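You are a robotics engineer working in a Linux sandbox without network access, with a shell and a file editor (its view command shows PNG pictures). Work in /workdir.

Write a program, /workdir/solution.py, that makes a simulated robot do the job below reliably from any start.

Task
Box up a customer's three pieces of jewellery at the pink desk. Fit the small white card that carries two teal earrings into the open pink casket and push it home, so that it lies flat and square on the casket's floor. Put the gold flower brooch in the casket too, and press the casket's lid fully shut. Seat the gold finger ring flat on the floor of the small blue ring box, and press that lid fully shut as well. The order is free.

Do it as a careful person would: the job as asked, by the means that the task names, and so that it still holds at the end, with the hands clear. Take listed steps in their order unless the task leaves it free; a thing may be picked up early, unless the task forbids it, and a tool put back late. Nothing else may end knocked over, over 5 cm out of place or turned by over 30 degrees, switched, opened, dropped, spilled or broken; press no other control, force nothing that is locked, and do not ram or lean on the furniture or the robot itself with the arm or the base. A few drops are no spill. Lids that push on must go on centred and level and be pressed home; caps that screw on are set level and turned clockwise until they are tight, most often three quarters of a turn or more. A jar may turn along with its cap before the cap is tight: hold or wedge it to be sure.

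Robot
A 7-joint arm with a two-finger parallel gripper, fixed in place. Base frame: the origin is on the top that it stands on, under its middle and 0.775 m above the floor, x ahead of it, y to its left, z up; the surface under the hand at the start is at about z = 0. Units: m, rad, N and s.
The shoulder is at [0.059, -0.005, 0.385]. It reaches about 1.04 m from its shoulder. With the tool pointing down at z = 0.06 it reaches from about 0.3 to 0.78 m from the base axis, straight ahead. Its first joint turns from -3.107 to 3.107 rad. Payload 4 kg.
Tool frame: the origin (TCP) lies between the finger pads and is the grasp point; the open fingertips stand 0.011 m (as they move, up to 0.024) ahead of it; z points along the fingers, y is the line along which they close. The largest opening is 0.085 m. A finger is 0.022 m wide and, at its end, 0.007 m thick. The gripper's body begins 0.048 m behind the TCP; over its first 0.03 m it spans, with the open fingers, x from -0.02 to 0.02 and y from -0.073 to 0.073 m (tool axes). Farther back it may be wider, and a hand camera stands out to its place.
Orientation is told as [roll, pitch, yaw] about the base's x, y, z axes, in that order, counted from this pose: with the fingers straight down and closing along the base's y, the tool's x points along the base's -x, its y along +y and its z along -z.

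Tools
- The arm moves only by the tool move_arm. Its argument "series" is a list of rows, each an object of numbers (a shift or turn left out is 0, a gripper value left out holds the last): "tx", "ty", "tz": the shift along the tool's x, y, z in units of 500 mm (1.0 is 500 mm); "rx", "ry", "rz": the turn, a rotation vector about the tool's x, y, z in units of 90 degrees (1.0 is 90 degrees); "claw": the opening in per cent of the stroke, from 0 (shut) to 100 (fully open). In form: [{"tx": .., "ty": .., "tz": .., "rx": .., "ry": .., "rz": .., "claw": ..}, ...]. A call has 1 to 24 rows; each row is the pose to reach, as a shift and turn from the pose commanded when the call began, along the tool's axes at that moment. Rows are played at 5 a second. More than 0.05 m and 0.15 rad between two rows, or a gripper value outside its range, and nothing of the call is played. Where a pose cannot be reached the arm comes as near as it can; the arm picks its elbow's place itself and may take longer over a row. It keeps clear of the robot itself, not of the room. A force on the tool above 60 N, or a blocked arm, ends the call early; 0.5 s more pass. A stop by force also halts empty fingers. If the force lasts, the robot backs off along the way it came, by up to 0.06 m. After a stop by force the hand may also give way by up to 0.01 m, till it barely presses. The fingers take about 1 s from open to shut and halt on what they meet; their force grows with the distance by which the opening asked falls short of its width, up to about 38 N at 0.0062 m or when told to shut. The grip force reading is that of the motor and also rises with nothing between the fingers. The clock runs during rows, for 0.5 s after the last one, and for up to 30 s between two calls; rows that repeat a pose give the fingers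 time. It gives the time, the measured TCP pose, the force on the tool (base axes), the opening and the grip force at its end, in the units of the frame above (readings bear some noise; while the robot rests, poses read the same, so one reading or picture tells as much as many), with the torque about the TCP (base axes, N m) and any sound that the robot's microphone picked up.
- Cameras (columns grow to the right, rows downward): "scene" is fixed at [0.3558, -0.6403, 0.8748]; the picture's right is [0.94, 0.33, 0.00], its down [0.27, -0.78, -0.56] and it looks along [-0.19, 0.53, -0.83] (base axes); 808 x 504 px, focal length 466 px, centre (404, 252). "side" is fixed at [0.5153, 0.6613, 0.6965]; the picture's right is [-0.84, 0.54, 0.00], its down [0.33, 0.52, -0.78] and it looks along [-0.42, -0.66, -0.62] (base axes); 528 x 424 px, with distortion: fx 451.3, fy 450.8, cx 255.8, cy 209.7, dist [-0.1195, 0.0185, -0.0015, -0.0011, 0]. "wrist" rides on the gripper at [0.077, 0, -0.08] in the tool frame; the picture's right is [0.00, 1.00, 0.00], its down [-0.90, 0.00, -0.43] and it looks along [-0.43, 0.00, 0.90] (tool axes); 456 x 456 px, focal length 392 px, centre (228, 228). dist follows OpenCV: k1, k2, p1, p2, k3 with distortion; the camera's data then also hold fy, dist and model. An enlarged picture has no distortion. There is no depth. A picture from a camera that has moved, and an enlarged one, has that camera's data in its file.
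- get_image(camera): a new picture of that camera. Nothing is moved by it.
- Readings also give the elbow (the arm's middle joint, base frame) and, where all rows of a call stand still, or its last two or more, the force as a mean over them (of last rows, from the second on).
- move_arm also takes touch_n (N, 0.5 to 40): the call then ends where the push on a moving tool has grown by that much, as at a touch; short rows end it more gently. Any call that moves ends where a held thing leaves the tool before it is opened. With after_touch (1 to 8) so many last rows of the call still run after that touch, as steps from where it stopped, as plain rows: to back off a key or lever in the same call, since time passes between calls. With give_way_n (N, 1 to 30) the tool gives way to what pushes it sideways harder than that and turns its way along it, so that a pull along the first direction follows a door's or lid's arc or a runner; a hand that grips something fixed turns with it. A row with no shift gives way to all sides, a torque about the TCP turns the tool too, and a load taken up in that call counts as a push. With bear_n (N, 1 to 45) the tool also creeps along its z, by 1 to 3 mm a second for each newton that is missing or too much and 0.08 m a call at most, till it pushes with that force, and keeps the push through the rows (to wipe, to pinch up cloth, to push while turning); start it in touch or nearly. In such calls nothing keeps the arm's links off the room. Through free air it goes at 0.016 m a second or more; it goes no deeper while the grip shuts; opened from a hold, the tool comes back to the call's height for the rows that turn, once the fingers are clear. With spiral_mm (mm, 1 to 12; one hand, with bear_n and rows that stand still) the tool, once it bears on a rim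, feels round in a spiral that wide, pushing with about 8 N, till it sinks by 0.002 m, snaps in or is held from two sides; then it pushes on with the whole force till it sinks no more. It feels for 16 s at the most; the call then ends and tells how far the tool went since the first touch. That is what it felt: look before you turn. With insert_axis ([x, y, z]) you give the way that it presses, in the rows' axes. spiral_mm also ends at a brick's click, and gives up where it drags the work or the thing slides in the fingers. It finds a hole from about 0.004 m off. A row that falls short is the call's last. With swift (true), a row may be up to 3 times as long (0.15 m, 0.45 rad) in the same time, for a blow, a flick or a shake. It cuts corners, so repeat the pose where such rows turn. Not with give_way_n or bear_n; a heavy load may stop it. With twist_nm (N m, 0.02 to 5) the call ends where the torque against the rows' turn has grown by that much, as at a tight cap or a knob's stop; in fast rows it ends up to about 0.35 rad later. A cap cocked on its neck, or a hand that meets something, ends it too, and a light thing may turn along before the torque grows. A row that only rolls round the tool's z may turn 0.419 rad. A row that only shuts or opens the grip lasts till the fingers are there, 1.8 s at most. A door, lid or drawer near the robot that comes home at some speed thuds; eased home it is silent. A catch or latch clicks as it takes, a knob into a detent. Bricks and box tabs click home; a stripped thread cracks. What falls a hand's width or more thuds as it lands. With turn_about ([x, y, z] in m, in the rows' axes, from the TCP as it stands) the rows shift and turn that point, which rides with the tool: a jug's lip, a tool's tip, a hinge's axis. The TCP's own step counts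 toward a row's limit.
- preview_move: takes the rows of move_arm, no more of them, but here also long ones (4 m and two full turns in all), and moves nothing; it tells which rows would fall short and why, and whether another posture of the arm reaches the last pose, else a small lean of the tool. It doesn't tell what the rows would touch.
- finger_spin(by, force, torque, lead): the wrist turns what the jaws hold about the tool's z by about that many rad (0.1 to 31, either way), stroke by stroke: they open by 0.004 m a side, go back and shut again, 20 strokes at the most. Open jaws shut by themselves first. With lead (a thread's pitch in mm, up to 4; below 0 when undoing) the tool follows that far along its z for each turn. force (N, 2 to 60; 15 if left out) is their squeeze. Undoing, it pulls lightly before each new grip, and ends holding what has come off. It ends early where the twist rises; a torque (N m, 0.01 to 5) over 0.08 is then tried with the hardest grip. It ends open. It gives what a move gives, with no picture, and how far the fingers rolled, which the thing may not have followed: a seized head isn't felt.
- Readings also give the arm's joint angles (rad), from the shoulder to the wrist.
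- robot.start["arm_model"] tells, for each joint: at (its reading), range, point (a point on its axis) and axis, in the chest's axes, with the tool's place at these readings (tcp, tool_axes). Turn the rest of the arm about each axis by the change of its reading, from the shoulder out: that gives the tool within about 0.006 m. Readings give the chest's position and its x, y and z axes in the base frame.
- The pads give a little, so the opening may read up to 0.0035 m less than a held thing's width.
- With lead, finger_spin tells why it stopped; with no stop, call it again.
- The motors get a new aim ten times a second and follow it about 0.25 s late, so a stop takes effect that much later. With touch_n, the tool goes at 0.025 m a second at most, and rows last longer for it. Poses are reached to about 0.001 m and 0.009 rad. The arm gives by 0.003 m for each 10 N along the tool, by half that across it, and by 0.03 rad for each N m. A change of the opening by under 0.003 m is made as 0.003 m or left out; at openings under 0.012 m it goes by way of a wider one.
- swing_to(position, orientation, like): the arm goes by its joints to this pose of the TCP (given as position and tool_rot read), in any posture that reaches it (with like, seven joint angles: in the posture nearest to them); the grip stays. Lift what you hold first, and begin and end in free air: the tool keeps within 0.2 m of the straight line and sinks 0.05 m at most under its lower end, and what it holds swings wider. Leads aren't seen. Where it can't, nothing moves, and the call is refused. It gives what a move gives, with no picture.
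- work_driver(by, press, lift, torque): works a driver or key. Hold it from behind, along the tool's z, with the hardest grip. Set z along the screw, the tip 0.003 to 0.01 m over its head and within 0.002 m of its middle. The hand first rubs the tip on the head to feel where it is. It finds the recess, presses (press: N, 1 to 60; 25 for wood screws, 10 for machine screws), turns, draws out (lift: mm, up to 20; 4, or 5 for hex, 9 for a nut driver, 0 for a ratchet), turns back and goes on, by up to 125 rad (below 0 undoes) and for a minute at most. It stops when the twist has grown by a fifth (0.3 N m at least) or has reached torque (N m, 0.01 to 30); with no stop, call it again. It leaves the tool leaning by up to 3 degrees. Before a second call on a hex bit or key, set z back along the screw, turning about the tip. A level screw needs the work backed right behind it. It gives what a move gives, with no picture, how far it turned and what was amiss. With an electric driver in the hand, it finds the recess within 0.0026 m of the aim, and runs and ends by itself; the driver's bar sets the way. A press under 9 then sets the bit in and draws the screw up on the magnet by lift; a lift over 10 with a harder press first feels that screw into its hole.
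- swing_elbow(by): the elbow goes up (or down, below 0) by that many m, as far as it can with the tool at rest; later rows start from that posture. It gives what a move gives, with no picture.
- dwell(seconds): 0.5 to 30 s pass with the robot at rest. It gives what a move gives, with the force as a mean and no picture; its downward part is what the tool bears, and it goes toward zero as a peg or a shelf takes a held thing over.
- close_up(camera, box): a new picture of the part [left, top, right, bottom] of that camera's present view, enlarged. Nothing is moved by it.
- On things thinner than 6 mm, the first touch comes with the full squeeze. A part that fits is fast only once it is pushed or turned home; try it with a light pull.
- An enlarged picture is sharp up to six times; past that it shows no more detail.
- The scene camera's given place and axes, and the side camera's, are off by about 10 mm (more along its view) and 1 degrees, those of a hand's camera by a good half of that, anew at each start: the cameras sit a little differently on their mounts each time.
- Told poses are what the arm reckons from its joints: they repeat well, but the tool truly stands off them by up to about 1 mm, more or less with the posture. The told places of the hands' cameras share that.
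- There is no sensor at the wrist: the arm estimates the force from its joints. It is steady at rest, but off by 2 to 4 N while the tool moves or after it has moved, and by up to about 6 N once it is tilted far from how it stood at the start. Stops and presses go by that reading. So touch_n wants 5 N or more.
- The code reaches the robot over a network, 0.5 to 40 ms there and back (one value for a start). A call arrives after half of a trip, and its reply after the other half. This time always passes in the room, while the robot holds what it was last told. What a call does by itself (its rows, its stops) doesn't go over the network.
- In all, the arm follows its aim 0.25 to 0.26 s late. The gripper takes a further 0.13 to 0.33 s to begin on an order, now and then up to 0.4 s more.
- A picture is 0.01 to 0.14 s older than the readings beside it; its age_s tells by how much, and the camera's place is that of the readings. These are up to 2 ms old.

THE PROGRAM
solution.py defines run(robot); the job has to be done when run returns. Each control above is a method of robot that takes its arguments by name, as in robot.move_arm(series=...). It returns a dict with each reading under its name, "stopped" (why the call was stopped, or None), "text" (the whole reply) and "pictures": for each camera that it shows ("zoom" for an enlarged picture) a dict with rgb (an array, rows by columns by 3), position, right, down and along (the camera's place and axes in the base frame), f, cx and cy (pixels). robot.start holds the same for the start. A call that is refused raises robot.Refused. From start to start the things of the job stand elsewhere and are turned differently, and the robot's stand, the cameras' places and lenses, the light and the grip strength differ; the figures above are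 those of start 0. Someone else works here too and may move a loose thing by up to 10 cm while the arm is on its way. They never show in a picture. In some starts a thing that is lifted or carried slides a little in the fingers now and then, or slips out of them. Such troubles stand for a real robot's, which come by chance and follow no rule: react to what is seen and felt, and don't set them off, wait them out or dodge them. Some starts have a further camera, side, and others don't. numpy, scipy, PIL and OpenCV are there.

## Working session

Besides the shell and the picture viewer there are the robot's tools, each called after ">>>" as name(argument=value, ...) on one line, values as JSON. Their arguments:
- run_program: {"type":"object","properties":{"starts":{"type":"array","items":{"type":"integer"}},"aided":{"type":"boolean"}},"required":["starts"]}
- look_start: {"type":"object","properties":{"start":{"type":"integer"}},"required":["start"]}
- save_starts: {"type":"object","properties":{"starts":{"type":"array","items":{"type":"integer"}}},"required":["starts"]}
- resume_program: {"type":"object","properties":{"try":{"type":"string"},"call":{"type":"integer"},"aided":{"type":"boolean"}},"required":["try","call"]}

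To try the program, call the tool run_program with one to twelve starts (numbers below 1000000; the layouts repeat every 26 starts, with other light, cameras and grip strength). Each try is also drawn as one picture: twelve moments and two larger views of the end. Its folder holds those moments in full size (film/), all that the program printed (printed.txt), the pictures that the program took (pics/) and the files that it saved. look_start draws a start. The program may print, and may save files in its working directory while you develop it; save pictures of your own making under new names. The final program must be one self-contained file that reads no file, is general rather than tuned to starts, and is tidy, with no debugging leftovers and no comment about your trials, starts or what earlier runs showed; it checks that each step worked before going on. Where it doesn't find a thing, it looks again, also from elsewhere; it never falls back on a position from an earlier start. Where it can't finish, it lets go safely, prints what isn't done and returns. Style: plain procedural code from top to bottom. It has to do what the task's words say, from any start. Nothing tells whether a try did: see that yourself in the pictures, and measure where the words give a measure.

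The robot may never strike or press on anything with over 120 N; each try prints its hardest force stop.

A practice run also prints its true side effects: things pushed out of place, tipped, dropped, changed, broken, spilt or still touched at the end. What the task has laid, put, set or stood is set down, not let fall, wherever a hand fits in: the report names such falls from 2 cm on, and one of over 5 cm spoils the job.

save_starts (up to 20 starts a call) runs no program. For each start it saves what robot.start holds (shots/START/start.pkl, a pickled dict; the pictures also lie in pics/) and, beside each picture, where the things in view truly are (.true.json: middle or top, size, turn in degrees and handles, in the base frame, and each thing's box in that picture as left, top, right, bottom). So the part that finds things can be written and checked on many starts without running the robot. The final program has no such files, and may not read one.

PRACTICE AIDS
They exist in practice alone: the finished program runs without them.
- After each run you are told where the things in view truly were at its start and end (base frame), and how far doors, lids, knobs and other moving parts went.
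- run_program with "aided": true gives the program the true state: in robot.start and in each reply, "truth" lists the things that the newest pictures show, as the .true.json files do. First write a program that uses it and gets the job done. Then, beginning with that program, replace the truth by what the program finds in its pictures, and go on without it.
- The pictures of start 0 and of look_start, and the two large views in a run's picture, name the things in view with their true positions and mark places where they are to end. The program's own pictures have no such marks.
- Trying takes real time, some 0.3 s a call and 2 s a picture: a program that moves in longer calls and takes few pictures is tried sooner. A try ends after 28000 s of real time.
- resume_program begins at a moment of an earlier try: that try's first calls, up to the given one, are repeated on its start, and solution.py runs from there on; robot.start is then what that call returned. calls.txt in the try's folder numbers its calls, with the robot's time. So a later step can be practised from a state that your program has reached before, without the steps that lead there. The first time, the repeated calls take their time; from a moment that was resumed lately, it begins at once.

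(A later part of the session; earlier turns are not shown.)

```bash
cd /workdir && cat src/a_head.py src/d_move.py
```

```text
"""Box up a ring, a brooch and an earring card, and shut the two boxes.

The wrist camera surveys the desk, is calibrated on the gripper's own fingers, and finds the
pieces, the boxes and the free space. Every grasp and every placing is then planned clear of the
surroundings, aimed with a fresh close look, made by touch and checked afterwards.

Lengths are in metres and angles in radians. A pose on the desk is (x, y, direction).
"""
from contextlib import suppress
from types import SimpleNamespace as Record

import cv2
import numpy as np
from scipy import ndimage
from scipy.optimize import least_squares
from scipy.spatial import KDTree
from scipy.spatial.transform import Rotation

# The robot and its stand.
ARM_AXIS = np.array([0.06, 0.0])
SHOULDER_HEIGHT = 0.385
WRIST_BACK, WRIST_NEAREST, WRIST_REACH = 0.3095, 0.247, 0.70
MAX_AZIMUTH = np.radians(99)
MAX_TWIST = 2.7
STROKE = 0.085
PAD_HALF, PAD_THICK = 0.011, 0.0063
POLE = np.array([-0.066, 0.186])
STAND = [((0.010, 0.0555, 0.0875), (0.107, 0.175, 0.0175)),
         ((0.0, 0.0, 0.035), (0.10, 0.10, 0.035)),
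         ((*ARM_AXIS, 0.3), (0.046, 0.046, 0.2)),
         ((*POLE, 0.5), (0.028, 0.028, 0.4))]
LENS = np.array([0.077, 0.0, -0.0798])
LENS_AXES = np.array([[0.0, 1.0, 0.0], [-0.9029, 0.0, -0.4298], [-0.4298, 0.0, 0.9029]]).T
FINGERS_DOWN = np.diag([-1.0, 1.0, -1.0])
UP = np.array([0.0, 0.0, 1.0])
HOVER, LIFT = 0.065, 0.03

# The boxes: x points from the middle to the hinge; half is the outer half size.
WALL = 0.003
LID_OPEN = np.radians(100)
BOXES = {
    'ring box': Record(half=np.array([0.024, 0.024]), floor=0.012, rim=0.020, lid=0.018),
    'casket': Record(half=np.array([0.040, 0.0575]), floor=0.024, rim=0.040, lid=0.0215),
}

# The pieces: x runs along the card towards its lettering. The pads come down at the opening, close
# at the gap over the desk, take the piece at hold on its x and stand grip apart; push (N) sends it home.
PIECES = {
    'ring': Record(box='ring box', half=np.array([0.012, 0.012]), height=0.006, round=True, colour='gold',
                   opening=0.036, gap=0.0008, hold=0.0, grip=0.022, push=8),
    'brooch': Record(box='casket', half=np.array([0.020, 0.020]), height=0.010, round=True, colour='gold',
                     opening=0.054, gap=0.0012, hold=0.0, grip=0.038, push=0),
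    'card': Record(box='casket', half=np.array([0.0325, 0.025]), height=0.009, round=False, colour='dull teal',
                   opening=0.044, gap=0.0022, hold=-0.007, grip=0.030, push=15),
}

# The work.
PITCHES = np.radians(np.arange(-35, 36, 5))  # how the hand may lean to take a piece
LEANS = np.radians(np.arange(-15, 16, 5))    # how it may lean to push something
RELEASE = 0.004                              # how much the fingers open to let go
BOX_PLAY = 0.005                             # how much wider than a piece they may be inside a box
CARD_SHIFT, CARD_HOME = 0.019, 0.0115        # where the card goes in and ends up, from the casket's middle
RING_PLAY = 0.005                            # how far off its box's middle the ring can't lean on a wall
BOX_SLIDE = 0.033                            # how far the ring box is slid if its lid is over the ring
LID_PUSHES = (18, 30)                        # N
STUCK_AFTER = (3, 5)                         # after so many failures a piece is first drawn elsewhere

# The desk's brightness, redness and blueness in plain light, and the map of what stands on it.
DESK_TINT = np.array([4.75, 0.53, 0.12])
CELL, MAP_HALF, MAP_TOP = 0.004, 0.8, 0.24
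MAP_SIZE = round(2 * MAP_HALF / CELL)
MAP_RADII = CELL * np.arange(6)
EDGE_BAND = 0.048
MAX_VIEWS = 40

# The score from which a thing counts as seen, and from which a sighting is worth a closer look.
SEEN, LIKELY = 0.65, 0.35


class Trouble(Exception):
    """A step did not go as it should have."""


class Missing(Trouble):
    """A thing was looked for and not found."""


class FellShort(Trouble):
    """The arm did not get to where it was sent, or has no way of getting there."""


# ---------------------------------------------------------------------------------- geometry

def wrap(angle):
    return (angle + np.pi) % (2 * np.pi) - np.pi


def ramp(value, low, high):
    return np.clip((value - low) / (high - low), 0, 1)


def turn(axis, angle):
    """Rotation matrices about one axis, for one angle or an array of them."""
    angle = np.asarray(angle, float)
    vectors = angle.reshape(-1, 1) * np.eye(3)['xyz'.index(axis)]
    return Rotation.from_rotvec(vectors).as_matrix().reshape(angle.shape + (3, 3))


def placed(points, pose):
    """Points of a thing in the base frame, for one pose or an array of poses."""
    pose = np.asarray(pose)
    return points @ turn('z', -pose[..., 2]) + (pose * [1, 1, 0])[..., None, :]


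def lattice(*axes):
    return np.stack(np.meshgrid(*axes, indexing='ij'), -1).reshape(-1, len(axes))


def circle(radius, z, count=16, first=0.0, last=2 * np.pi):
    angles = np.linspace(first, last, count, endpoint=False)
    return np.c_[radius * np.cos(angles), radius * np.sin(angles), np.full(count, z)]


def side(half, z, index, count=8, share=0.8):
    """Points along one side of a level rectangle: 0 is the +x side, then anticlockwise."""
    along = np.linspace(-share, share, count)
    x, y = [(1, along), (along, 1), (-1, along), (along, -1)][index]
    return np.stack(np.broadcast_arrays(x * half[0], y * half[1], z), -1)


def fingertip(opening):
    """How far the fingertips stand ahead of the TCP at this opening."""
    return np.sqrt(0.0575 ** 2 - (0.037 - (0.0853 - opening) / 2) ** 2) - 0.033


def lid_frame(box, angle):
    """The hinge and the lid's axes in the frame of its box; the shut lid lies along -x."""
    return np.array([box.half[0], 0, box.rim + 0.001]), turn('y', angle)


def relative(pose, frame):
    """The place of a pose in the frame of another."""
    return (pose[..., :2] - frame[:2]) @ turn('z', frame[2])[:2, :2]


def inside(job, box, pose, margin=0.0):
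    return (abs(relative(pose, job.poses[box])) < BOXES[box].half - WALL - margin).all(-1)


def open_boxes(job):
    return [box for box in BOXES if box in job.poses and job.lids[box] > 0]


def rim_of(name):
    """Points round a piece, in its own frame."""
    piece = PIECES[name]
    return circle(piece.half[0], 0, 12) if piece.round else lattice(*[[-1, 0, 1]] * 2, [0]) * [*piece.half, 0]


def level_under(job, name, pose):
    """The level of a piece at this pose: the desk, the floor of a box or, if it juts over a wall, near the rim."""
    for box in open_boxes(job):
        if inside(job, box, pose, -0.008):
            juts = not inside(job, box, placed(rim_of(name), pose), -0.008).all()
            return BOXES[box].floor + 0.75 * juts * (BOXES[box].rim - BOXES[box].floor)
    return 0.0


def cuts_into_box(job, name, pose):
    """Whether a piece that seems to lie on the desk would reach through a box's wall, and so must lean on it."""
    return any(inside(job, box, placed(rim_of(name), pose), 0.003).any() for box in BOXES if box in job.poses)


def box_solids(name, pose, lid_angle):
    """The walls and the lid of a box, each as (centre, axes, half size)."""
    box = BOXES[name]
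    (x, y), z = box.half, box.rim / 2
    hinge, lid_axes = lid_frame(box, lid_angle)
    parts = [((sign * (x - WALL / 2), 0, z), np.eye(3), (WALL / 2, y, z)) for sign in (-1, 1)]
    parts += [((0, sign * (y - WALL / 2), z), np.eye(3), (x, WALL / 2, z)) for sign in (-1, 1)]
    parts.append((hinge + lid_axes @ [-x, 0, box.lid / 2], lid_axes, (x + 0.001, y, box.lid / 2)))
    return [(placed(np.array([centre]), pose)[0], turn('z', pose[2]) @ axes, np.array(half))
            for centre, axes, half in parts]


def solids(job, without=None):
    """The stand and the boxes that have been found."""
    found = [(np.array(centre), np.eye(3), np.array(half)) for centre, half in STAND]
    for name in BOXES:
        if name in job.poses and name != without:
            found += box_solids(name, job.poses[name], job.lids[name])
    return found


def hidden(points, eye, blocks):
    """Whether one of the blocks stands between the eye and each point."""
    covered = np.zeros(np.broadcast(points, eye).shape[:-1], bool)
    for centre, axes, half in blocks:
        start = (eye - centre) @ axes
        way = (points - eye) @ axes + 1e-12
        near, far = (-half - start) / way, (half - start) / way
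        enter, leave = np.minimum(near, far).max(-1), np.maximum(near, far).min(-1)
        covered = covered | ((enter < leave) & (leave > 0) & (enter < 0.99))
    return covered


# ------------------------------------------------------------------------------------ moving

def attitude(heading, pitch, roll):
    """Tool axes with the camera towards the heading; a positive pitch lifts the camera's side."""
    return turn('z', np.add(heading, np.pi)) @ FINGERS_DOWN @ turn('y', pitch) @ turn('x', roll)


def angle_between(tools, other):
    return np.arccos(np.clip(((tools * other).sum((-1, -2)) - 1) / 2, -1, 1))


def posture(tcps, tools):
    """Tool poses as the arm takes them: the wrist's radius and azimuth, height, twist and lean."""
    wrist = tcps[..., :2] - WRIST_BACK * tools[..., :2, 2] - ARM_AXIS
    azimuth = np.arctan2(wrist[..., 1], wrist[..., 0])
    local = turn('z', -azimuth) @ tools
    x, z = local[..., 0], local[..., 2]
    level = x + x[..., 2:] / (1 - z[..., 2:]) * (z - UP)
    twist = np.arctan2(level[..., 1], level[..., 0])
    return np.stack([np.linalg.norm(wrist, axis=-1), azimuth, tcps[..., 2], twist, z[..., 0], z[..., 1]], -1)


def tool_poses(postures):
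    radius, azimuth, height, twist, outward, across = postures.T
    z = np.c_[outward, across, -np.sqrt(1 - outward ** 2 - across ** 2)]
    level = np.c_[np.cos(twist), np.sin(twist), 0 * twist]
    x = level - (level * z).sum(1, keepdims=True) / (1 - z[:, 2:]) * (z - UP)
    tools = turn('z', azimuth) @ np.stack([x, np.cross(z, x), z], -1)
    wrist = ARM_AXIS + radius[:, None] * np.c_[np.cos(azimuth), np.sin(azimuth)]
    return np.c_[wrist + WRIST_BACK * tools[:, :2, 2], height], tools


def tool_pose(values):
    tcps, tools = tool_poses(np.array([values]))
    return tcps[0], tools[0]


def farthest(height):
    """The wrist's greatest radius with the TCP at this height."""
    return np.sqrt(WRIST_REACH ** 2 - (height + WRIST_BACK - SHOULDER_HEIGHT) ** 2)


def lowest(tools, opening):
    """How far the lowest corner of the pads lies under the TCP."""
    corners = lattice([-PAD_HALF, PAD_HALF], np.array([-1, 1]) * (opening / 2 + PAD_THICK), [fingertip(opening)])
    return -(tools[..., 2, :] @ corners.T).min(-1)


def shut_fingers(tools, way):
    """Where the TCP is from the lower front edge of the shut fingers as they push this level way."""
    front = abs(way @ tools)[:, :2] @ [PAD_HALF, PAD_THICK]
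    return np.outer(lowest(tools, 0), UP) - np.outer(front, way) - fingertip(0) * tools[:, :, 2] * [1, 1, 0]


def held_pose(job):
    """The height and the pose of the piece in the fingers, as far as they are known."""
    level = job.tool @ job.held.lean.T
    middle = job.tcp + level @ job.held.offset
    return middle[2], np.r_[middle[:2], np.arctan2(level[1, 0], level[0, 0]) + job.held.turned]


def note(job, reply):
    """Keep the robot's newest readings."""
    job.tcp = np.array(reply['position'], float)
    job.tool = Rotation.from_euler('xyz', reply['tool_rot']).as_matrix() @ FINGERS_DOWN
    job.opening = min(max(reply['gripper_width'], 0.0), STROKE)
    job.joints = np.array(reply['joint angles'], float)
    return reply.get('stopped')


def command(job, control, **arguments):
    """Give the robot one order; gives the reason if it was stopped on the way."""
    try:
        stopped = note(job, getattr(job.robot, control)(**arguments))
    except job.robot.Refused as refusal:
        raise Trouble(f'{control} was refused: {refusal}')
    if stopped and job.held:
        note(job, job.robot.dwell(seconds=0.6))
    if job.held and job.opening < 0.003:
        name = job.held.name
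        job.last_seen[name] = 0.0, held_pose(job)[1]
        job.held = job.chosen = None
        raise Trouble(f'the {name} slipped out of the fingers')
    return stopped


def rows_for(job, tcps, tools):
    """Poses as the rows of a move from where the tool is."""
    shifts = (tcps - job.tcp) @ job.tool / 0.5
    turns = Rotation.from_matrix(job.tool.T @ tools).as_rotvec() / (np.pi / 2)
    return [dict(zip(('tx', 'ty', 'tz', 'rx', 'ry', 'rz'), row)) for row in np.c_[shifts, turns].tolist()]


def can_reach(job, tcp, tool):
    """Whether some posture of the arm takes this pose without meeting the robot's own body."""
    reply = job.robot.preview_move(series=rows_for(job, tcp[None], tool[None]))
    return 'no clear posture' not in reply['text']


def play(job, tcps, tools, **options):
    """Move through these poses; gives the reason if the move was stopped on the way."""
    for first in range(0, len(tcps), 24):
        rows = rows_for(job, tcps[first:first + 24], tools[first:first + 24])
        stopped = command(job, 'move_arm', series=rows, **options)
        if stopped:
            return stopped
    return None


def straight(job, tcp, tool, step=0.02, **options):
    swing = Rotation.from_matrix(job.tool.T @ tool).as_rotvec()
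    count = int(max(np.linalg.norm(tcp - job.tcp) / step, np.linalg.norm(swing) / 0.08)) + 1
    shares = np.linspace(0, 1, count + 1)[1:, None]
    return play(job, job.tcp + shares * (tcp - job.tcp),
                job.tool @ Rotation.from_rotvec(shares * swing).as_matrix(), **options)


def feel(job, tcp, tool, step=0.001, force=6):
    """Go straight towards a pose; tells whether something firm was met on the way."""
    while straight(job, tcp, tool, step, touch_n=force):
        stop = job.tcp
        if np.linalg.norm(tcp - stop) < 0.0015:
            return False
        probe = stop + (tcp - stop) * min(1, 0.005 / np.linalg.norm(tcp - stop))
        if straight(job, probe, tool, 0.001, touch_n=force) and np.linalg.norm(job.tcp - stop) < 0.0015:
            return True
    return False


def touch_down(job, tcp, tool):
    """Come down along the tool until it rests on what is expected at this pose; gives how much higher that was."""
    if not feel(job, tcp - 0.008 * tool[:, 2], tool, 0.005, 8):
        # The force reading wanders, so a touch that comes early is tried once more.
        for _ in range(2):
            touched = straight(job, tcp - 0.008 * UP, tool, 0.001, touch_n=6)
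            if touched and job.tcp[2] < tcp[2] + 0.003:
                break
        if not touched:
            raise FellShort('the arm would not come all the way down')
    return job.tcp[2] - tcp[2]


def set_fingers(job, opening):
    if abs(opening - job.opening) > 0.002:
        command(job, 'move_arm', series=[{'claw': 100 * min(opening / STROKE, 1)}])


def glide(start, end, step):
    """Poses between two postures, no farther apart than the step."""
    tcps, tools = tool_poses(np.linspace(start, end, 9))
    shifts, turns = np.linalg.norm(np.diff(tcps, axis=0), axis=1), angle_between(tools[1:], tools[:-1])
    longest = max(shifts.max(), turns.max() / 3.3)
    return tool_poses(np.linspace(start, end, int(8 * longest / step) + 2)[1:])


def within_reach(values):
    """The posture nearest to this one that the arm may take."""
    radius, azimuth, height = values[:3]
    return np.r_[np.clip(radius, WRIST_NEAREST, farthest(height)), min(azimuth, MAX_AZIMUTH), values[2:]]


def drawn_back(tcp, tool, height):
    """The posture reached by drawing the tool back along its axis to this height."""
    return within_reach(posture(tcp + tool[:, 2] * max(height - tcp[2], 0) / tool[2, 2], tool))


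def exposure(job, tcps):
    """How badly the piece in the fingers would fall at each of these places: least from low over bare desk."""
    reach = max(PIECES[job.held.name].half) + 0.012
    under = cells_of(tcps[:, None] + circle(reach, 0, 8))
    bare = (job.heights[0][under] == 0).all(1)
    for box in BOXES.keys() & job.poses.keys():
        bare &= ~inside(job, box, tcps, -reach - WALL)
    return (tcps[:, 2] - fingertip(job.opening)) * np.where(bare, 1, 5) + 4 * (~job.desk[under]).mean(1) ** 2


def round_about(values, radii):
    """A posture, and others level with it on circles of these radii."""
    offsets = np.vstack([np.zeros(3), *[circle(radius, 0, 12) for radius in radii]])
    return [within_reach(values + [outward, across / values[0], 0, 0, 0, 0]) for outward, across, _ in offsets]


def way_to(job, tcp, tool):
    """Postures that lead up, across and down to a pose; a piece is kept low and turned over bare desk."""
    start, end = posture(job.tcp, job.tool), posture(tcp, tool)
    low = min(job.tcp[2], tcp[2])
    if not job.held:
        low = min(0.22, low + 0.8 * max(np.linalg.norm(tcp - job.tcp) + 0.1 * abs(end[3] - start[3]) - 0.02, 0))
    shape = hand_shape(job.opening, job.held)
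    radii = [0.095, 0.19] if job.held else []

    def leg(first, last):
        tcps, tools = glide(first, last, 0.015)
        crowded = crowding(job, tcps, tools, shape, room=0.01).max()
        return crowded + (0.02 * exposure(job, tcps).sum() if job.held else 0)

    least, way = np.inf, None
    for height in np.arange(low, max(low, 1.5 * MAP_TOP) + 0.03, 0.015):
        if 2 * height >= least:
            break
        rise, fall = drawn_back(job.tcp, job.tool, height), drawn_back(tcp, tool, height)
        leavings = [(leg(rise, spot), spot) for spot in round_about(rise, radii)]
        comings = [(leg(spot, fall), spot) for spot in round_about(fall, radii[:1])]
        pairs = [(2 * height + a + b, away, beside) for a, away in leavings for b, beside in comings]
        pairs.sort(key=lambda pair: pair[0] + 0.1 * np.linalg.norm((pair[1] - pair[2])[:2] * [1, pair[1][0]]))
        for cost, away, beside in pairs[:20]:
            cost += leg(away, beside) if cost < least else 0
            if cost < least:
                least, way = cost, [rise, away, beside, fall, end]
    return way


def cross(job, tcp, tool):
    """Go to a pose by a way that is clear."""
    for goal in way_to(job, tcp, tool):
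        here = posture(job.tcp, job.tool)
        if abs(goal - here)[:3].max() > 0.004 or abs(goal - here).max() > 0.02:
            sinking = goal[2] < min(here[2] - 0.004, 0.2)
            stopped = play(job, *glide(here, goal, 0.016 if sinking else 0.028 if job.held else 0.036))
            if stopped:
                raise Trouble(f'the arm was stopped: {stopped}')
        if abs(job.joints[2]) > 0.8 and abs(job.joints[1]) > 0.3:
            command(job, 'swing_elbow', by=0.3)
        if np.linalg.norm(tool_pose(goal)[0] - job.tcp) > 0.03:
            raise FellShort('the arm fell short of its way')


def arm_pose(job, joints):
    """The TCP and the tool's axes at these joint angles."""
    arm = job.robot.start['arm_model']
    tcp, tool = np.array(arm['tcp']), np.transpose(arm['tool_axes'])
    for point, axis, angle in reversed(list(zip(arm['point'], arm['axis'], joints - arm['at']))):
        swing = Rotation.from_rotvec(np.multiply(axis, angle)).as_matrix()
        tcp, tool = point + swing @ (tcp - point), swing @ tool
    return tcp + job.robot.start['chest position'], tool


def unwind(job):
    """In the free air by the arm, bring the joints to a plain posture: elbow up, nothing flipped over."""
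    _, azimuth, _, twist = posture(job.tcp, job.tool)[:4]
    plain = np.array([azimuth, 0.15, 0, 2.2, 0, 0.6, np.clip(twist, -MAX_TWIST, MAX_TWIST)])
    with suppress(FellShort):
        cross(job, *arm_pose(job, plain))
    for joints in np.linspace(job.joints, plain, int(abs(plain - job.joints).max()) + 2)[1:]:
        tcp, tool = arm_pose(job, joints)
        if crowding(job, tcp, tool, hand_shape(job.opening, job.held)) > 1:
            raise Trouble('there is no room to unwind the arm')
        orientation = Rotation.from_matrix(tool @ FINGERS_DOWN).as_euler('xyz')
        command(job, 'swing_to', position=tcp.tolist(), orientation=orientation.tolist(), like=joints.tolist())


def travel(job, tcp, tool):
    """Go to a pose, first unwinding the arm if a joint might run out of range on the way."""
    twist = posture(tcp, tool)[3] - posture(job.tcp, job.tool)[3]
    wound_up = abs(job.joints[6] + twist) > 3.0 and abs(twist) > 0.3
    if abs(job.joints[2]) > 2.0 or wound_up and (abs(job.joints[4]) > 1.2 or not job.held):
        unwind(job)
    cross(job, tcp, tool)
    for _ in range(3):
        off = np.linalg.norm(tcp - job.tcp) + 0.1 * angle_between(tool, job.tool)
        if off < 0.0025 or straight(job, tcp, tool):
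            break
    if off > 0.005:
        unwind(job)
        raise Trouble('the arm could not reach its pose')


def choose(job, tools, routes, costs, shape, without=None):
    """The option that is within reach, clear of its surroundings and cheapest: (cost, index)."""
    radius, azimuth, height, twist = np.moveaxis(posture(routes, tools[:, None])[..., :4], -1, 0)
    reachable = (radius >= WRIST_NEAREST) & (radius < farthest(height)) \
        & (azimuth < MAX_AZIMUTH) & (abs(twist) < MAX_TWIST)
    costs = costs + 0.3 * ramp(abs(twist[:, 0]), 2.0, MAX_TWIST)
    costs = costs + 0.05 * abs(twist[:, 0] - posture(job.tcp, job.tool)[3])
    for tool in job.tried:
        costs = costs + ramp(angle_between(tools, tool), 0.5, 0.0)
    order = np.argsort(costs)
    order = order[reachable.all(1)[order] & np.isfinite(costs[order])]
    best = np.inf, None
    for first in range(0, len(order), 16):
        batch = order[first:first + 16]
        if costs[batch[0]] >= best[0]:
            break
        stations = np.concatenate([routes[batch], (routes[batch, 1:] + routes[batch, :-1]) / 2], 1)
        totals = costs[batch] + 6 * crowding(job, stations, tools[batch, None], shape, without=without).max(1)
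        if totals.min() < best[0]:
            best = totals.min(), batch[totals.argmin()]
    return best


def tightness(job, tools, routes, costs, shape):
    """How crowded the best of these routes is at its worst."""
    index = choose(job, tools, routes, costs, shape)[1]
    return np.inf if index is None else crowding(job, routes[index], tools[index], shape).max()


def choose_route(job, tools, routes, costs, shape, without):
    """The index of the best route whose lowest point the arm can take."""
    costs = costs.copy()
    for _ in range(40):
        index = choose(job, tools, routes, costs, shape, without)[1]
        if index is None:
            break
        if can_reach(job, min(routes[index], key=lambda tcp: tcp[2]) - 0.005 * UP, tools[index]):
            return index
        costs[index] = np.inf
    raise FellShort('no way of holding the hand is within reach')


def line_up(job, options, opening, look, without=None):
    """Go to the start of the best route and look again there, until the route holds good."""
    for _ in range(4):
        tools, routes, costs = options()
        index = choose_route(job, tools, routes, costs, hand_shape(opening, job.held), without)
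        job.chosen = tools[index]
        travel(job, routes[index, 0], tools[index])
        if not job.held:
            set_fingers(job, opening)
        look()
        tool, route = (values[index] for values in options()[:2])
        if np.linalg.norm(route[0] - job.tcp) < 0.006 and angle_between(tool, job.tool) < 0.1:
            straight(job, route[0], tool)
            return route, tool
    raise Trouble('things did not stay where they were seen')
```

```bash
cd /workdir && cat src/f_job.py
```

```text
# ----------------------------------------------------------------------------------- the job

def fingers_on(job, name, angles, opening, height):
    """The tools and TCPs that bring the fingertips to a piece, at these angles and this height over its base."""
    base, pose = job.last_seen[name]
    tools = attitude(*angles.T)
    pinch = np.zeros((len(tools), 3))
    pinch[:, 0] = -0.007 * np.clip(angles[:, 1] / 0.3, -1, 1)
    pinch[:, 2] = fingertip(opening) - 0.003
    tcps = placed(np.array([[PIECES[name].hold, 0, 0]]), pose) - np.einsum('nij,nj->ni', tools, pinch)
    tcps[:, 2] = base + height + lowest(tools, opening)
    return tools, tcps


def approaches(job, name, tools, tcps, angles):
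    """Routes along the tool to a piece; upright ones that begin with the piece in view cost least."""
    base, pose = job.last_seen[name]
    hovers = tcps - HOVER * tools[:, :, 2]
    rim = circle(max(PIECES[name].half), base + 0.004, 8) + [*pose[:2], 0]
    unseen = hidden(rim, (hovers + tools @ LENS)[:, None], solids(job)).mean(1)
    return np.stack([hovers, tcps], 1), 3 * angles[:, 1] ** 2 + 150 * angles[:, 2] ** 2 + 3 * unseen


def grasps(job, name):
    """Ways of taking a piece: the tools, the TCPs as the fingers close, and the angles."""
    piece = PIECES[name]
    headings = np.radians(np.arange(0, 360, 10)) if piece.round else job.last_seen[name][1][2] + np.array([0, np.pi])
    angles = lattice(headings, PITCHES, [0] if piece.round else np.radians([-5, -2.5, 0, 2.5, 5]))
    return *fingers_on(job, name, angles, piece.grip, piece.gap), angles


def hold_of(job, name, tcp, tool):
    """How a piece sits in the fingers when they take it at this pose."""
    base, pose = job.last_seen[name]
    heading = np.arctan2(tool[1, 0], tool[0, 0])
    offset = (np.r_[pose[:2], base] - tcp) @ turn('z', heading) * [1, 0, 1]
    turned = 0.0 if PIECES[name].round else wrap(pose[2] - heading)
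    return Record(name=name, offset=offset, lean=turn('z', -heading) @ tool, turned=turned)


def card_end(job):
    """The sign of the casket's y at the card's end: the one far from the arm, unless the brooch lies there."""
    pose = job.poses['casket']
    far = np.sign((pose[:2] - ARM_AXIS) @ turn('z', pose[2])[:2, 1]) or 1.0
    brooch = job.poses.get('brooch', pose)
    return -far if inside(job, 'casket', brooch) and relative(brooch, pose)[1] * far > 0.01 else far


def placings(job, held):
    """Ways of lowering the piece in the fingers onto the floor of its box."""
    piece = PIECES[held.name]
    box, pose = BOXES[piece.box], job.poses[piece.box]
    # A shift is towards the card's end of the casket; a lapse is the share of the piece's offset left uncorrected.
    if held.name == 'card':
        headings, shifts, lapses = np.array([0, np.pi]) - wrap(2 * held.turned) / 2, [CARD_SHIFT], [0]
    elif held.name == 'brooch':
        headings, shifts, lapses = np.radians(np.arange(0, 360, 10)), [-0.008, -0.002, 0.004], [0]
    else:
        headings, shifts, lapses = np.radians(np.arange(0, 360, 45)), [0.0], [0, 0.33, 0.67, 1]
    heading, roll, shift, lapse = lattice(pose[2] + headings, np.radians([-2.5, 0, 2.5]), shifts, lapses).T
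    tools = turn('z', heading) @ turn('x', roll) @ held.lean
    spots = np.c_[0 * shift, shift * (card_end(job) if piece.box == 'casket' else 0), 0 * shift + box.floor]
    offsets = held.offset * (1 - np.outer(lapse, [1, 0, 0]))
    tcps = placed(spots, pose) - np.einsum('nij,nj->ni', tools, offsets @ held.lean)
    costs = 100 * roll ** 2 + 0.3 * (1 + np.cos(heading - pose[2])) + 0.3 * (lapse * held.offset[0] / RING_PLAY) ** 2
    return tools, np.stack([tcps + LIFT * UP, tcps, tcps + HOVER * UP], 1), costs


def draggings(job, name, shift, hook=False):
    """Ways of drawing a piece this far with the shut fingers, pressed on it or with a corner hooked into it."""
    pitches = PITCHES[abs(PITCHES) > 0.4] if hook else PITCHES
    angles = lattice(np.radians(np.arange(0, 360, 15)), pitches, [0])
    tools, tcps = fingers_on(job, name, angles, 0.0, 0.002 if hook else PIECES[name].height)
    routes, costs = approaches(job, name, tools, tcps, angles)
    if hook:
        # The flat of the fingertips would ride up on the piece rather than draw it.
        costs += 2 * ramp(np.sign(angles[:, 1]) * (tools[:, :, 0] @ shift) / np.linalg.norm(shift), 0, 0.7)
    return tools, np.concatenate([routes, routes[:, ::-1] + shift], 1), costs


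def draw_along(job, shift, bite):
    """From a touch, sink in by the bite and draw the fingers along."""
    straight(job, job.tcp - bite * UP, job.tool)
    straight(job, job.tcp + shift, job.tool, 0.002, touch_n=15)
    straight(job, job.tcp + 0.008 * UP, job.tool)


def drag(job, name, shift, hook=False):
    """Feel down onto a piece with the shut fingers and draw it this far."""
    (_, tcp, _, hover), tool = line_up(job, lambda: draggings(job, name, shift, hook), 0.0, lambda: refresh(job, name))
    if feel(job, tcp + (max(PIECES[name].half) + 0.002) * UP, tool, 0.004, 7):
        raise Trouble(f'the fingers met something over the {name}')
    feel(job, tcp - 0.012 * UP, tool)
    draw_along(job, shift, -0.0015 if hook else 0.001)
    straight(job, hover, tool, 0.01)
    pose = job.last_seen[name][1] + 0.8 * shift
    job.last_seen[name] = level_under(job, name, pose), pose
    job.veiled.discard(name)


def lay_flat(job, name):
    """Draw a piece that has come to rest on edge, leaning or on a rim to where it has room to lie flat."""
    points = sight_askew(job, name)
    x, y, z = points.mean(0)
    job.last_seen[name] = z, np.array([x, y, job.last_seen[name][1][2]])
    job.veiled.add(name)
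    spreads, axes = np.linalg.eigh(np.cov(points[:, :2].T))
    on_edge = name == 'ring' and spreads[0] < 0.45 * spreads[1]
    hook = name == 'ring' and not on_edge
    radius = min(PIECES[name].half)
    ways = np.outer([-1, 1], np.r_[axes[:, 0], 0]) if on_edge else circle(1, 0, 8)
    shifts = np.vstack([share * radius * ways for share in (1.2, 2)])
    flat = np.vstack([np.c_[circle(share * radius, 0, 24), np.full(24, 0.006)] for share in (0.35, 0.7, 1)])
    start = np.array([x, y, 0.015])
    costs = crowding(job, start + shifts, np.eye(3)[None], flat) + 10 * hidden(start + shifts, start, solids(job))
    costs += [20 * np.linalg.norm(shift) + tightness(job, *draggings(job, name, shift, hook), hand_shape(0.0))
              for shift in shifts]
    drag(job, name, shifts[costs.argmin()], hook)


def recover(job, name):
    """Find a piece whose place isn't known; if it isn't lying flat near its last place, look for it askew."""
    with suppress(Missing):
        for _ in range(3 if name in job.last_seen else 0):
            with suppress(Missing):
                return find(job, name, looks=4)
            lay_flat(job, name)
    return find(job, name)


def way_out(job, name, tools, routes, costs, shape):
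    """A short and free way over the desk to where a piece can be taken best."""
    pose = job.last_seen[name][1]
    rim = np.c_[placed(rim_of(name), pose * [0, 0, 1]) + 0.002 * UP, np.full(len(rim_of(name)), 0.003)]
    ways = []
    for shift in np.vstack([circle(length, 0, 12) for length in (0.02, 0.035, 0.055)]):
        path = np.r_[pose[:2], 0] + np.outer([0.33, 0.67, 1], shift)
        cost = 20 * np.linalg.norm(shift) + 6 * crowding(job, path, np.eye(3)[None], rim).mean()
        cost += 10 * np.mean(~job.desk[cells_of(circle(0.05, 0) + path[-1])])
        ways.append((cost + choose(job, tools[::4], routes[::4] + shift, costs[::4], shape)[0], shift))
    return min(ways, key=lambda way: way[0])[1]


def placing_costs(job, name):
    """For each way of taking a piece, the cost of laying it into its box afterwards."""
    tools, tcps, angles = grasps(job, name)
    twists = posture(tcps, tools)[:, 3]
    costs = np.full(len(tools), np.inf)
    for pitch in PITCHES:
        k = np.argmin(abs(angles[:, 1] - pitch) + abs(angles[:, 2]))
        held = hold_of(job, name, tcps[k], tools[k])
        ways = placings(job, held)
        cost, best = choose(job, *ways, hand_shape(PIECES[name].grip + RELEASE, held))
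        if best is not None:
            roll = abs(twists - posture(ways[1][best, -1], ways[0][best])[3])
            costs = np.where(angles[:, 1] == pitch, cost + 0.12 * roll, costs)
    return costs


def make_room(job, name):
    """Draw a piece out into the open if the fingers don't fit round it, or keep failing to take it there."""
    shape = hand_shape(PIECES[name].opening)
    for stuck in (len(job.tried) in STUCK_AFTER or isinstance(job.trouble, FellShort), False):
        tools, tcps, angles = grasps(job, name)
        routes, costs = approaches(job, name, tools, tcps, angles)
        costs += placing_costs(job, name)
        if not stuck and tightness(job, tools, routes, costs, shape) < 1:
            return
        shift = way_out(job, name, tools, routes, costs, shape)
        if tightness(job, *draggings(job, name, shift), hand_shape(0.0)) > 0.7:
            return
        with suppress(FellShort):
            drag(job, name, shift)
        find(job, name)


def pick(job, name):
    """Take a piece from where it lies, in a way that also lets it be laid into its box."""
    piece = PIECES[name]
    opening = piece.grip + BOX_PLAY if job.last_seen[name][0] else piece.opening
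    later = placing_costs(job, name)

    def options():
        tools, tcps, angles = grasps(job, name)
        routes, costs = approaches(job, name, tools, tcps, angles)
        return tools, routes, costs + later

    (_, tcp), tool = line_up(job, options, opening, lambda: refresh(job, name))
    reach = lowest(tool, piece.grip) - lowest(tool, job.opening) + piece.gap - 0.001 * (name == 'card')
    contact = tcp - reach * UP
    raised = touch_down(job, contact, tool)
    if raised > (0.018 if job.tried else 0.003):
        raise Trouble(f'the fingers met something over the {name}')
    # A piece that has been missed before may be propped up on something.
    propped = raised if raised > 0.003 else 0.0
    tcp[2] = contact[2] + (propped or np.clip(raised, -0.0015, 0.001)) + reach
    straight(job, tcp, tool)
    set_fingers(job, 0.0)
    if abs(job.opening - piece.grip) > 0.14 * piece.grip:
        width = job.opening
        set_fingers(job, opening)
        del job.poses[name]
        raise Trouble(f'the fingers closed to {1000 * width:.0f} mm, which is not the {name}')
    job.held = hold_of(job, name, job.tcp - propped * UP, tool)
    job.taken_at = job.tcp, job.tool
    del job.poses[name]
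    job.veiled.discard(name)
    job.laid.discard(name)
    for view in job.views:
        view.peaks[name] = []
    if straight(job, job.tcp + LIFT * tool[:, 2] / tool[2, 2], tool, 0.01):
        raise Trouble(f'the {name} could not be lifted')


def let_go(job):
    """Open the fingers just enough to leave the piece where it stands, and rise from it."""
    name, grip = job.held.name, job.opening
    base, pose = held_pose(job)
    job.last_seen[name] = max(base, 0.0), pose
    job.held = None
    set_fingers(job, min(grip + RELEASE, PIECES[name].grip + BOX_PLAY))
    if job.opening < grip + 0.001:
        set_fingers(job, grip + 0.003)
    straight(job, job.tcp + HOVER * UP, job.tool, 0.008)


def place(job, name):
    """Lower the piece in the fingers onto the floor of its box, push it home and let go."""
    piece = PIECES[name]
    box = BOXES[piece.box]

    def look():
        if name == 'card':
            refresh_held_card(job)
        elif name == 'ring':
            refresh_held_ring(job)
        refresh(job, piece.box)

    (_, tcp, _), tool = line_up(job, lambda: placings(job, job.held), job.opening + RELEASE, look)
    if not feel(job, tcp + 0.006 * UP, tool, 0.004, 7):
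        straight(job, tcp - 0.005 * UP, tool, 0.001, touch_n=6)
    if job.tcp[2] > tcp[2] + 0.0065:
        raise Trouble(f'the {name} did not reach the floor of the {piece.box}')
    if name == 'card':
        inward = turn('z', job.poses['casket'][2])[:, 1] * card_end(job) * (CARD_HOME - CARD_SHIFT)
        straight(job, job.tcp + 0.002 * UP, tool)
        straight(job, job.tcp + inward, tool, 0.002)
    if piece.push:
        straight(job, job.tcp - 0.012 * UP, tool, 0.001, touch_n=piece.push)
    let_go(job)
    job.last_seen[name] = box.floor, job.last_seen[name][1]
    job.laid.add(name)


def lies_well(job, name):
    """Look whether a piece lies on the floor of its box; the card must be square and off the brooch."""
    piece = PIECES[name]
    refresh(job, name)
    base, pose = job.last_seen[name]
    if base != BOXES[piece.box].floor:
        return False
    refresh(job, piece.box)
    if name == 'card':
        askew = abs(wrap(2 * (pose[2] - job.poses[piece.box][2]))) / 2
        apart = np.linalg.norm(np.maximum(abs(relative(job.poses.get('brooch', pose + 1), pose)) - piece.half, 0))
        if askew > np.radians(3) or apart < PIECES['brooch'].half[0] - 0.008:
            return False
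    return inside(job, piece.box, pose, min(piece.half) - 0.004)


def shove(job, name, stroke, look, beyond=0.0):
    """Lower the shut fingers to a box's floor and push along the stroke, which is in the box's frame."""
    def options():
        pose = job.poses[name]
        ends = placed(np.c_[stroke(), [0, 0]], pose)
        way = (ends[1] - ends[0]) / np.linalg.norm(ends[1] - ends[0])
        heading, pitch, roll = lattice(pose[2] + np.radians([0, 90, 180, 270]), LEANS, LEANS).T
        tools = attitude(heading, pitch, roll)
        first, last = ends[:, None] + shut_fingers(tools, way) + (BOXES[name].floor + 0.002) * UP
        costs = 3 * (pitch ** 2 + roll ** 2) + 0.3 * (1 + np.cos(heading - pose[2]))
        return tools, np.stack([first + HOVER * UP, first, last, last + HOVER * UP], 1), costs

    (_, first, last, _), tool = line_up(job, options, 0.0, look)
    way = (last - first) / np.linalg.norm(last - first)
    if not feel(job, first, tool, 0.004, 7):
        feel(job, last + beyond * way, tool, 0.003, 8)
        straight(job, job.tcp - 0.003 * way, tool)
    straight(job, job.tcp + HOVER * UP, tool, 0.01)


def nudge_brooch(job):
    """Slide the brooch to one end of the casket, to make room for the card."""
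    box, radius = BOXES['casket'], PIECES['brooch'].half[0]
    goal = WALL + radius + 0.0015 - box.half[1]

    def brooch_at():
        return relative(job.poses['brooch'], job.poses['casket']) * [1, card_end(job)]

    def stroke():
        x, y = brooch_at()
        return np.array([[x, y + radius + 0.007], [x, goal + radius]]) * [1, card_end(job)]

    for _ in range(3):
        if brooch_at()[1] < goal + 0.005:
            return
        shove(job, 'casket', stroke, lambda: (refresh(job, 'brooch'), refresh(job, 'casket')))
        expected = placed(np.array([[brooch_at()[0], card_end(job) * goal, 0]]), job.poses['casket'])[0]
        job.last_seen['brooch'] = box.floor, expected
        job.veiled.discard('brooch')
        if not lies_well(job, 'brooch'):
            raise Trouble('the brooch is not in the casket')
    raise Trouble('the brooch would not slide aside')


def centre_ring(job):
    """Draw the ring to the middle of its box, where it has no wall to lean on."""
    for _ in range(3):
        ring, box = job.last_seen['ring'][1], job.poses['ring box']
        if abs(relative(ring, box)).max() < RING_PLAY:
            return
        drag(job, 'ring', np.r_[box[:2] - ring[:2], 0], hook=True)
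        find(job, 'ring box')
        if not lies_well(job, 'ring'):
            raise Trouble('the ring is not in the ring box')
    raise Trouble('the ring would not come to the middle of its box')


def free_ring(job):
    """If the ring lies close behind the lid of its box, slide the empty box a little away from it."""
    x, y = relative(job.poses['ring'], job.poses['ring box'])
    inner = BOXES['ring box'].half[0] - WALL
    if inner < x < 0.075 and abs(y) < 0.055 and 'ring box' not in job.slid:
        shove(job, 'ring box', lambda: [[-PAD_HALF, 0], [-inner, 0]], lambda: refresh(job, 'ring box'), BOX_SLIDE)
        pose = job.poses['ring box']
        job.slid['ring box'] = -BOX_SLIDE * turn('z', pose[2])[:, 0]
        job.last_seen['ring box'] = 0.0, pose + job.slid['ring box']
        find(job, 'ring box')
        find(job, 'ring')


def pack(job, name):
    """Put a piece into its box, unless it lies well there already, and check the outcome."""
    piece = PIECES[name]
    if job.held and len(job.tried) > 1:
        put_back(job)
    if piece.box not in job.poses or job.tried:
        find(job, piece.box)
    if not job.held:
        if name not in job.poses:
            recover(job, name)
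        if name == 'ring':
            free_ring(job)
        may_stay = job.last_seen[name][0] and (name != 'card' or name in job.laid)
        if not (may_stay and lies_well(job, name)):
            if not job.last_seen[name][0]:
                make_room(job, name)
            pick(job, name)
    if job.held:
        place(job, name)
        if not lies_well(job, name):
            raise Trouble(f'the {name} does not lie well in the {piece.box}')
    if name == 'brooch':
        nudge_brooch(job)
    elif name == 'ring':
        centre_ring(job)


def shut(job, name):
    """Swing a lid over with the shut fingers, draw a slid box back, press the lid home and check its height."""
    box = BOXES[name]
    if name not in job.poses:
        find(job, name)

    def options():
        pose = job.poses[name]
        headings = pose[2] + np.radians([0, 90, 150, 165, 180, 195, 210, 270])
        heading, pitch, roll = lattice(headings, LEANS, LEANS).T
        tools = attitude(heading, pitch, roll)
        hinge, lid_axes = lid_frame(box, np.linspace(LID_OPEN, 0.15, 9))
        arc = hinge + lid_axes @ [-1.5 * box.half[0], 0, box.lid]
        behind = arc[0] + [0.015, 0, 0]
        way = placed(np.vstack([behind + [0, 0, HOVER], behind, arc]), pose)
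        backward = turn('z', pose[2])[:, 0]
        costs = 5 * (pitch ** 2 + roll ** 2) + 0.5 * (1 + np.cos(heading - pose[2]))
        costs += 3 * ramp(tools[:, :, 2] @ backward, 0, 0.3)
        return tools, way + shut_fingers(tools, -backward)[:, None], costs

    route, tool = line_up(job, options, 0.0, lambda: refresh(job, name), without=name)
    if feel(job, route[1], tool, 0.005, 7):
        raise Trouble(f'the fingers met something behind the lid of the {name}')
    arc = np.vstack([np.linspace(a, b, 4)[1:] for a, b in zip(route[1:], route[2:])])
    for tcps in (arc[:12], arc[12:]):
        play(job, tcps, np.array([tool] * len(tcps)), touch_n=12)
    top = box.rim + 0.001 + box.lid
    below = np.r_[route[-1, :2], top + lowest(tool, 0) - 0.015]
    if name in job.slid and straight(job, below, tool, 0.001, touch_n=LID_PUSHES[0]):
        back = -job.slid.pop(name)
        draw_along(job, back, 0.001)
        below += back
        settle(job, name, 0.0, job.poses[name] + back)
    for force in LID_PUSHES:
        pressed = straight(job, below, tool, 0.001, touch_n=force)
        if pressed and -0.005 < job.tcp[2] - lowest(job.tool, 0) - top < 0.0012:
            job.lids[name] = 0.0
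            break
    straight(job, job.tcp + HOVER * UP, tool, 0.01)
    if job.lids[name]:
        raise Trouble(f'the lid of the {name} is not shut')


def back_off(job):
    """After trouble, draw the hand up out of whatever it is near, and unwind the arm if it is twisted."""
    if job.tcp[2] < 0.12:
        straight(job, job.tcp + 0.02 * UP, job.tool, 0.005, touch_n=15)
        straight(job, job.tcp - 0.05 * job.tool[:, 2], job.tool, 0.01, touch_n=15)
    if abs(job.joints[4]) > 2.0:
        unwind(job)


def put_back(job):
    """Set the piece in the fingers down where it was taken from."""
    tcp, tool = job.taken_at
    travel(job, tcp + HOVER * UP, tool)
    feel(job, tcp - 0.003 * UP, tool, 0.003)
    let_go(job)


def attempt(job, step, *names, tries=8):
    """Carry out a step, afresh and in another way after each trouble; tells whether it was done."""
    job.tried, job.trouble = [], None
    while tries > 0:
        job.chosen = None
        job.veiled.clear()
        try:
            step(job, *names)
            return True
        except Trouble as trouble:
            print(f'{step.__name__}: {trouble}')
            job.trouble = trouble
            tries -= 3 if isinstance(trouble, Missing) else 1
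            if job.chosen is not None:
                job.tried.append(job.chosen)
        try:
            back_off(job)
        except Trouble as trouble:
            print(f'{step.__name__}: {trouble}')
    return False


def withdraw(job):
    """Raise the hand clear of everything."""
    start = posture(job.tcp, job.tool)
    start[2] = max(start[2], 0.28)
    travel(job, *tool_pose(start))


def new_job(robot):
    """All that is known about the robot and the desk, kept up to date as the job goes on."""
    job = Record(
        robot=robot,
        fix=np.zeros(6),                          # the wrist camera's calibration
        cast=np.zeros(3, np.float32),             # the colour cast of its pictures
        views=[],                                 # the pictures kept for searching
        heights=[],                               # the map of the clutter
        poses={},                                 # the things whose place is known
        last_seen={},                             # for each thing, the level it lay on and its pose
        looked_from=[],                           # where the camera has been in the present search
        veiled=set(),                             # things that can't be seen from the working pose
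        lids={name: LID_OPEN for name in BOXES},
        held=None,                                # the piece in the fingers and how it sits there
        taken_at=None,                            # the tool's pose when it took that piece
        laid=set(),                               # the pieces that the hand has laid into their box
        slid={},                                  # how far a box has been slid out of the way
        chosen=None,                              # how the hand is held in the present try
        tried=[],                                 # how it was held in the failed tries at this step
        trouble=None)                             # what ended the last of them
    note(job, robot.start)
    recarve(job)
    return job


def run(robot):
    job = new_job(robot)
    if not attempt(job, survey, tries=2):
        print('Not done: the desk could not be surveyed, so nothing was packed.')
        return
    for box in BOXES:
        attempt(job, find, box, tries=1)
    recarve(job)
    for name in PIECES:
        attempt(job, find, name, tries=1)
    undone = []
    for box in BOXES:
        missing = []
        for name, piece in PIECES.items():
            if piece.box == box and not attempt(job, pack, name):
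                missing.append(f'the {name} is not packed')
                if job.held:
                    attempt(job, put_back, tries=2)
        if missing or not attempt(job, shut, box, tries=2):
            undone += missing + [f'the {box} is not shut']
    attempt(job, withdraw, tries=2)
    if undone:
        print('Not done: ' + '; '.join(undone) + '.')
    else:
        print('All three pieces are packed and both lids are shut.')
```

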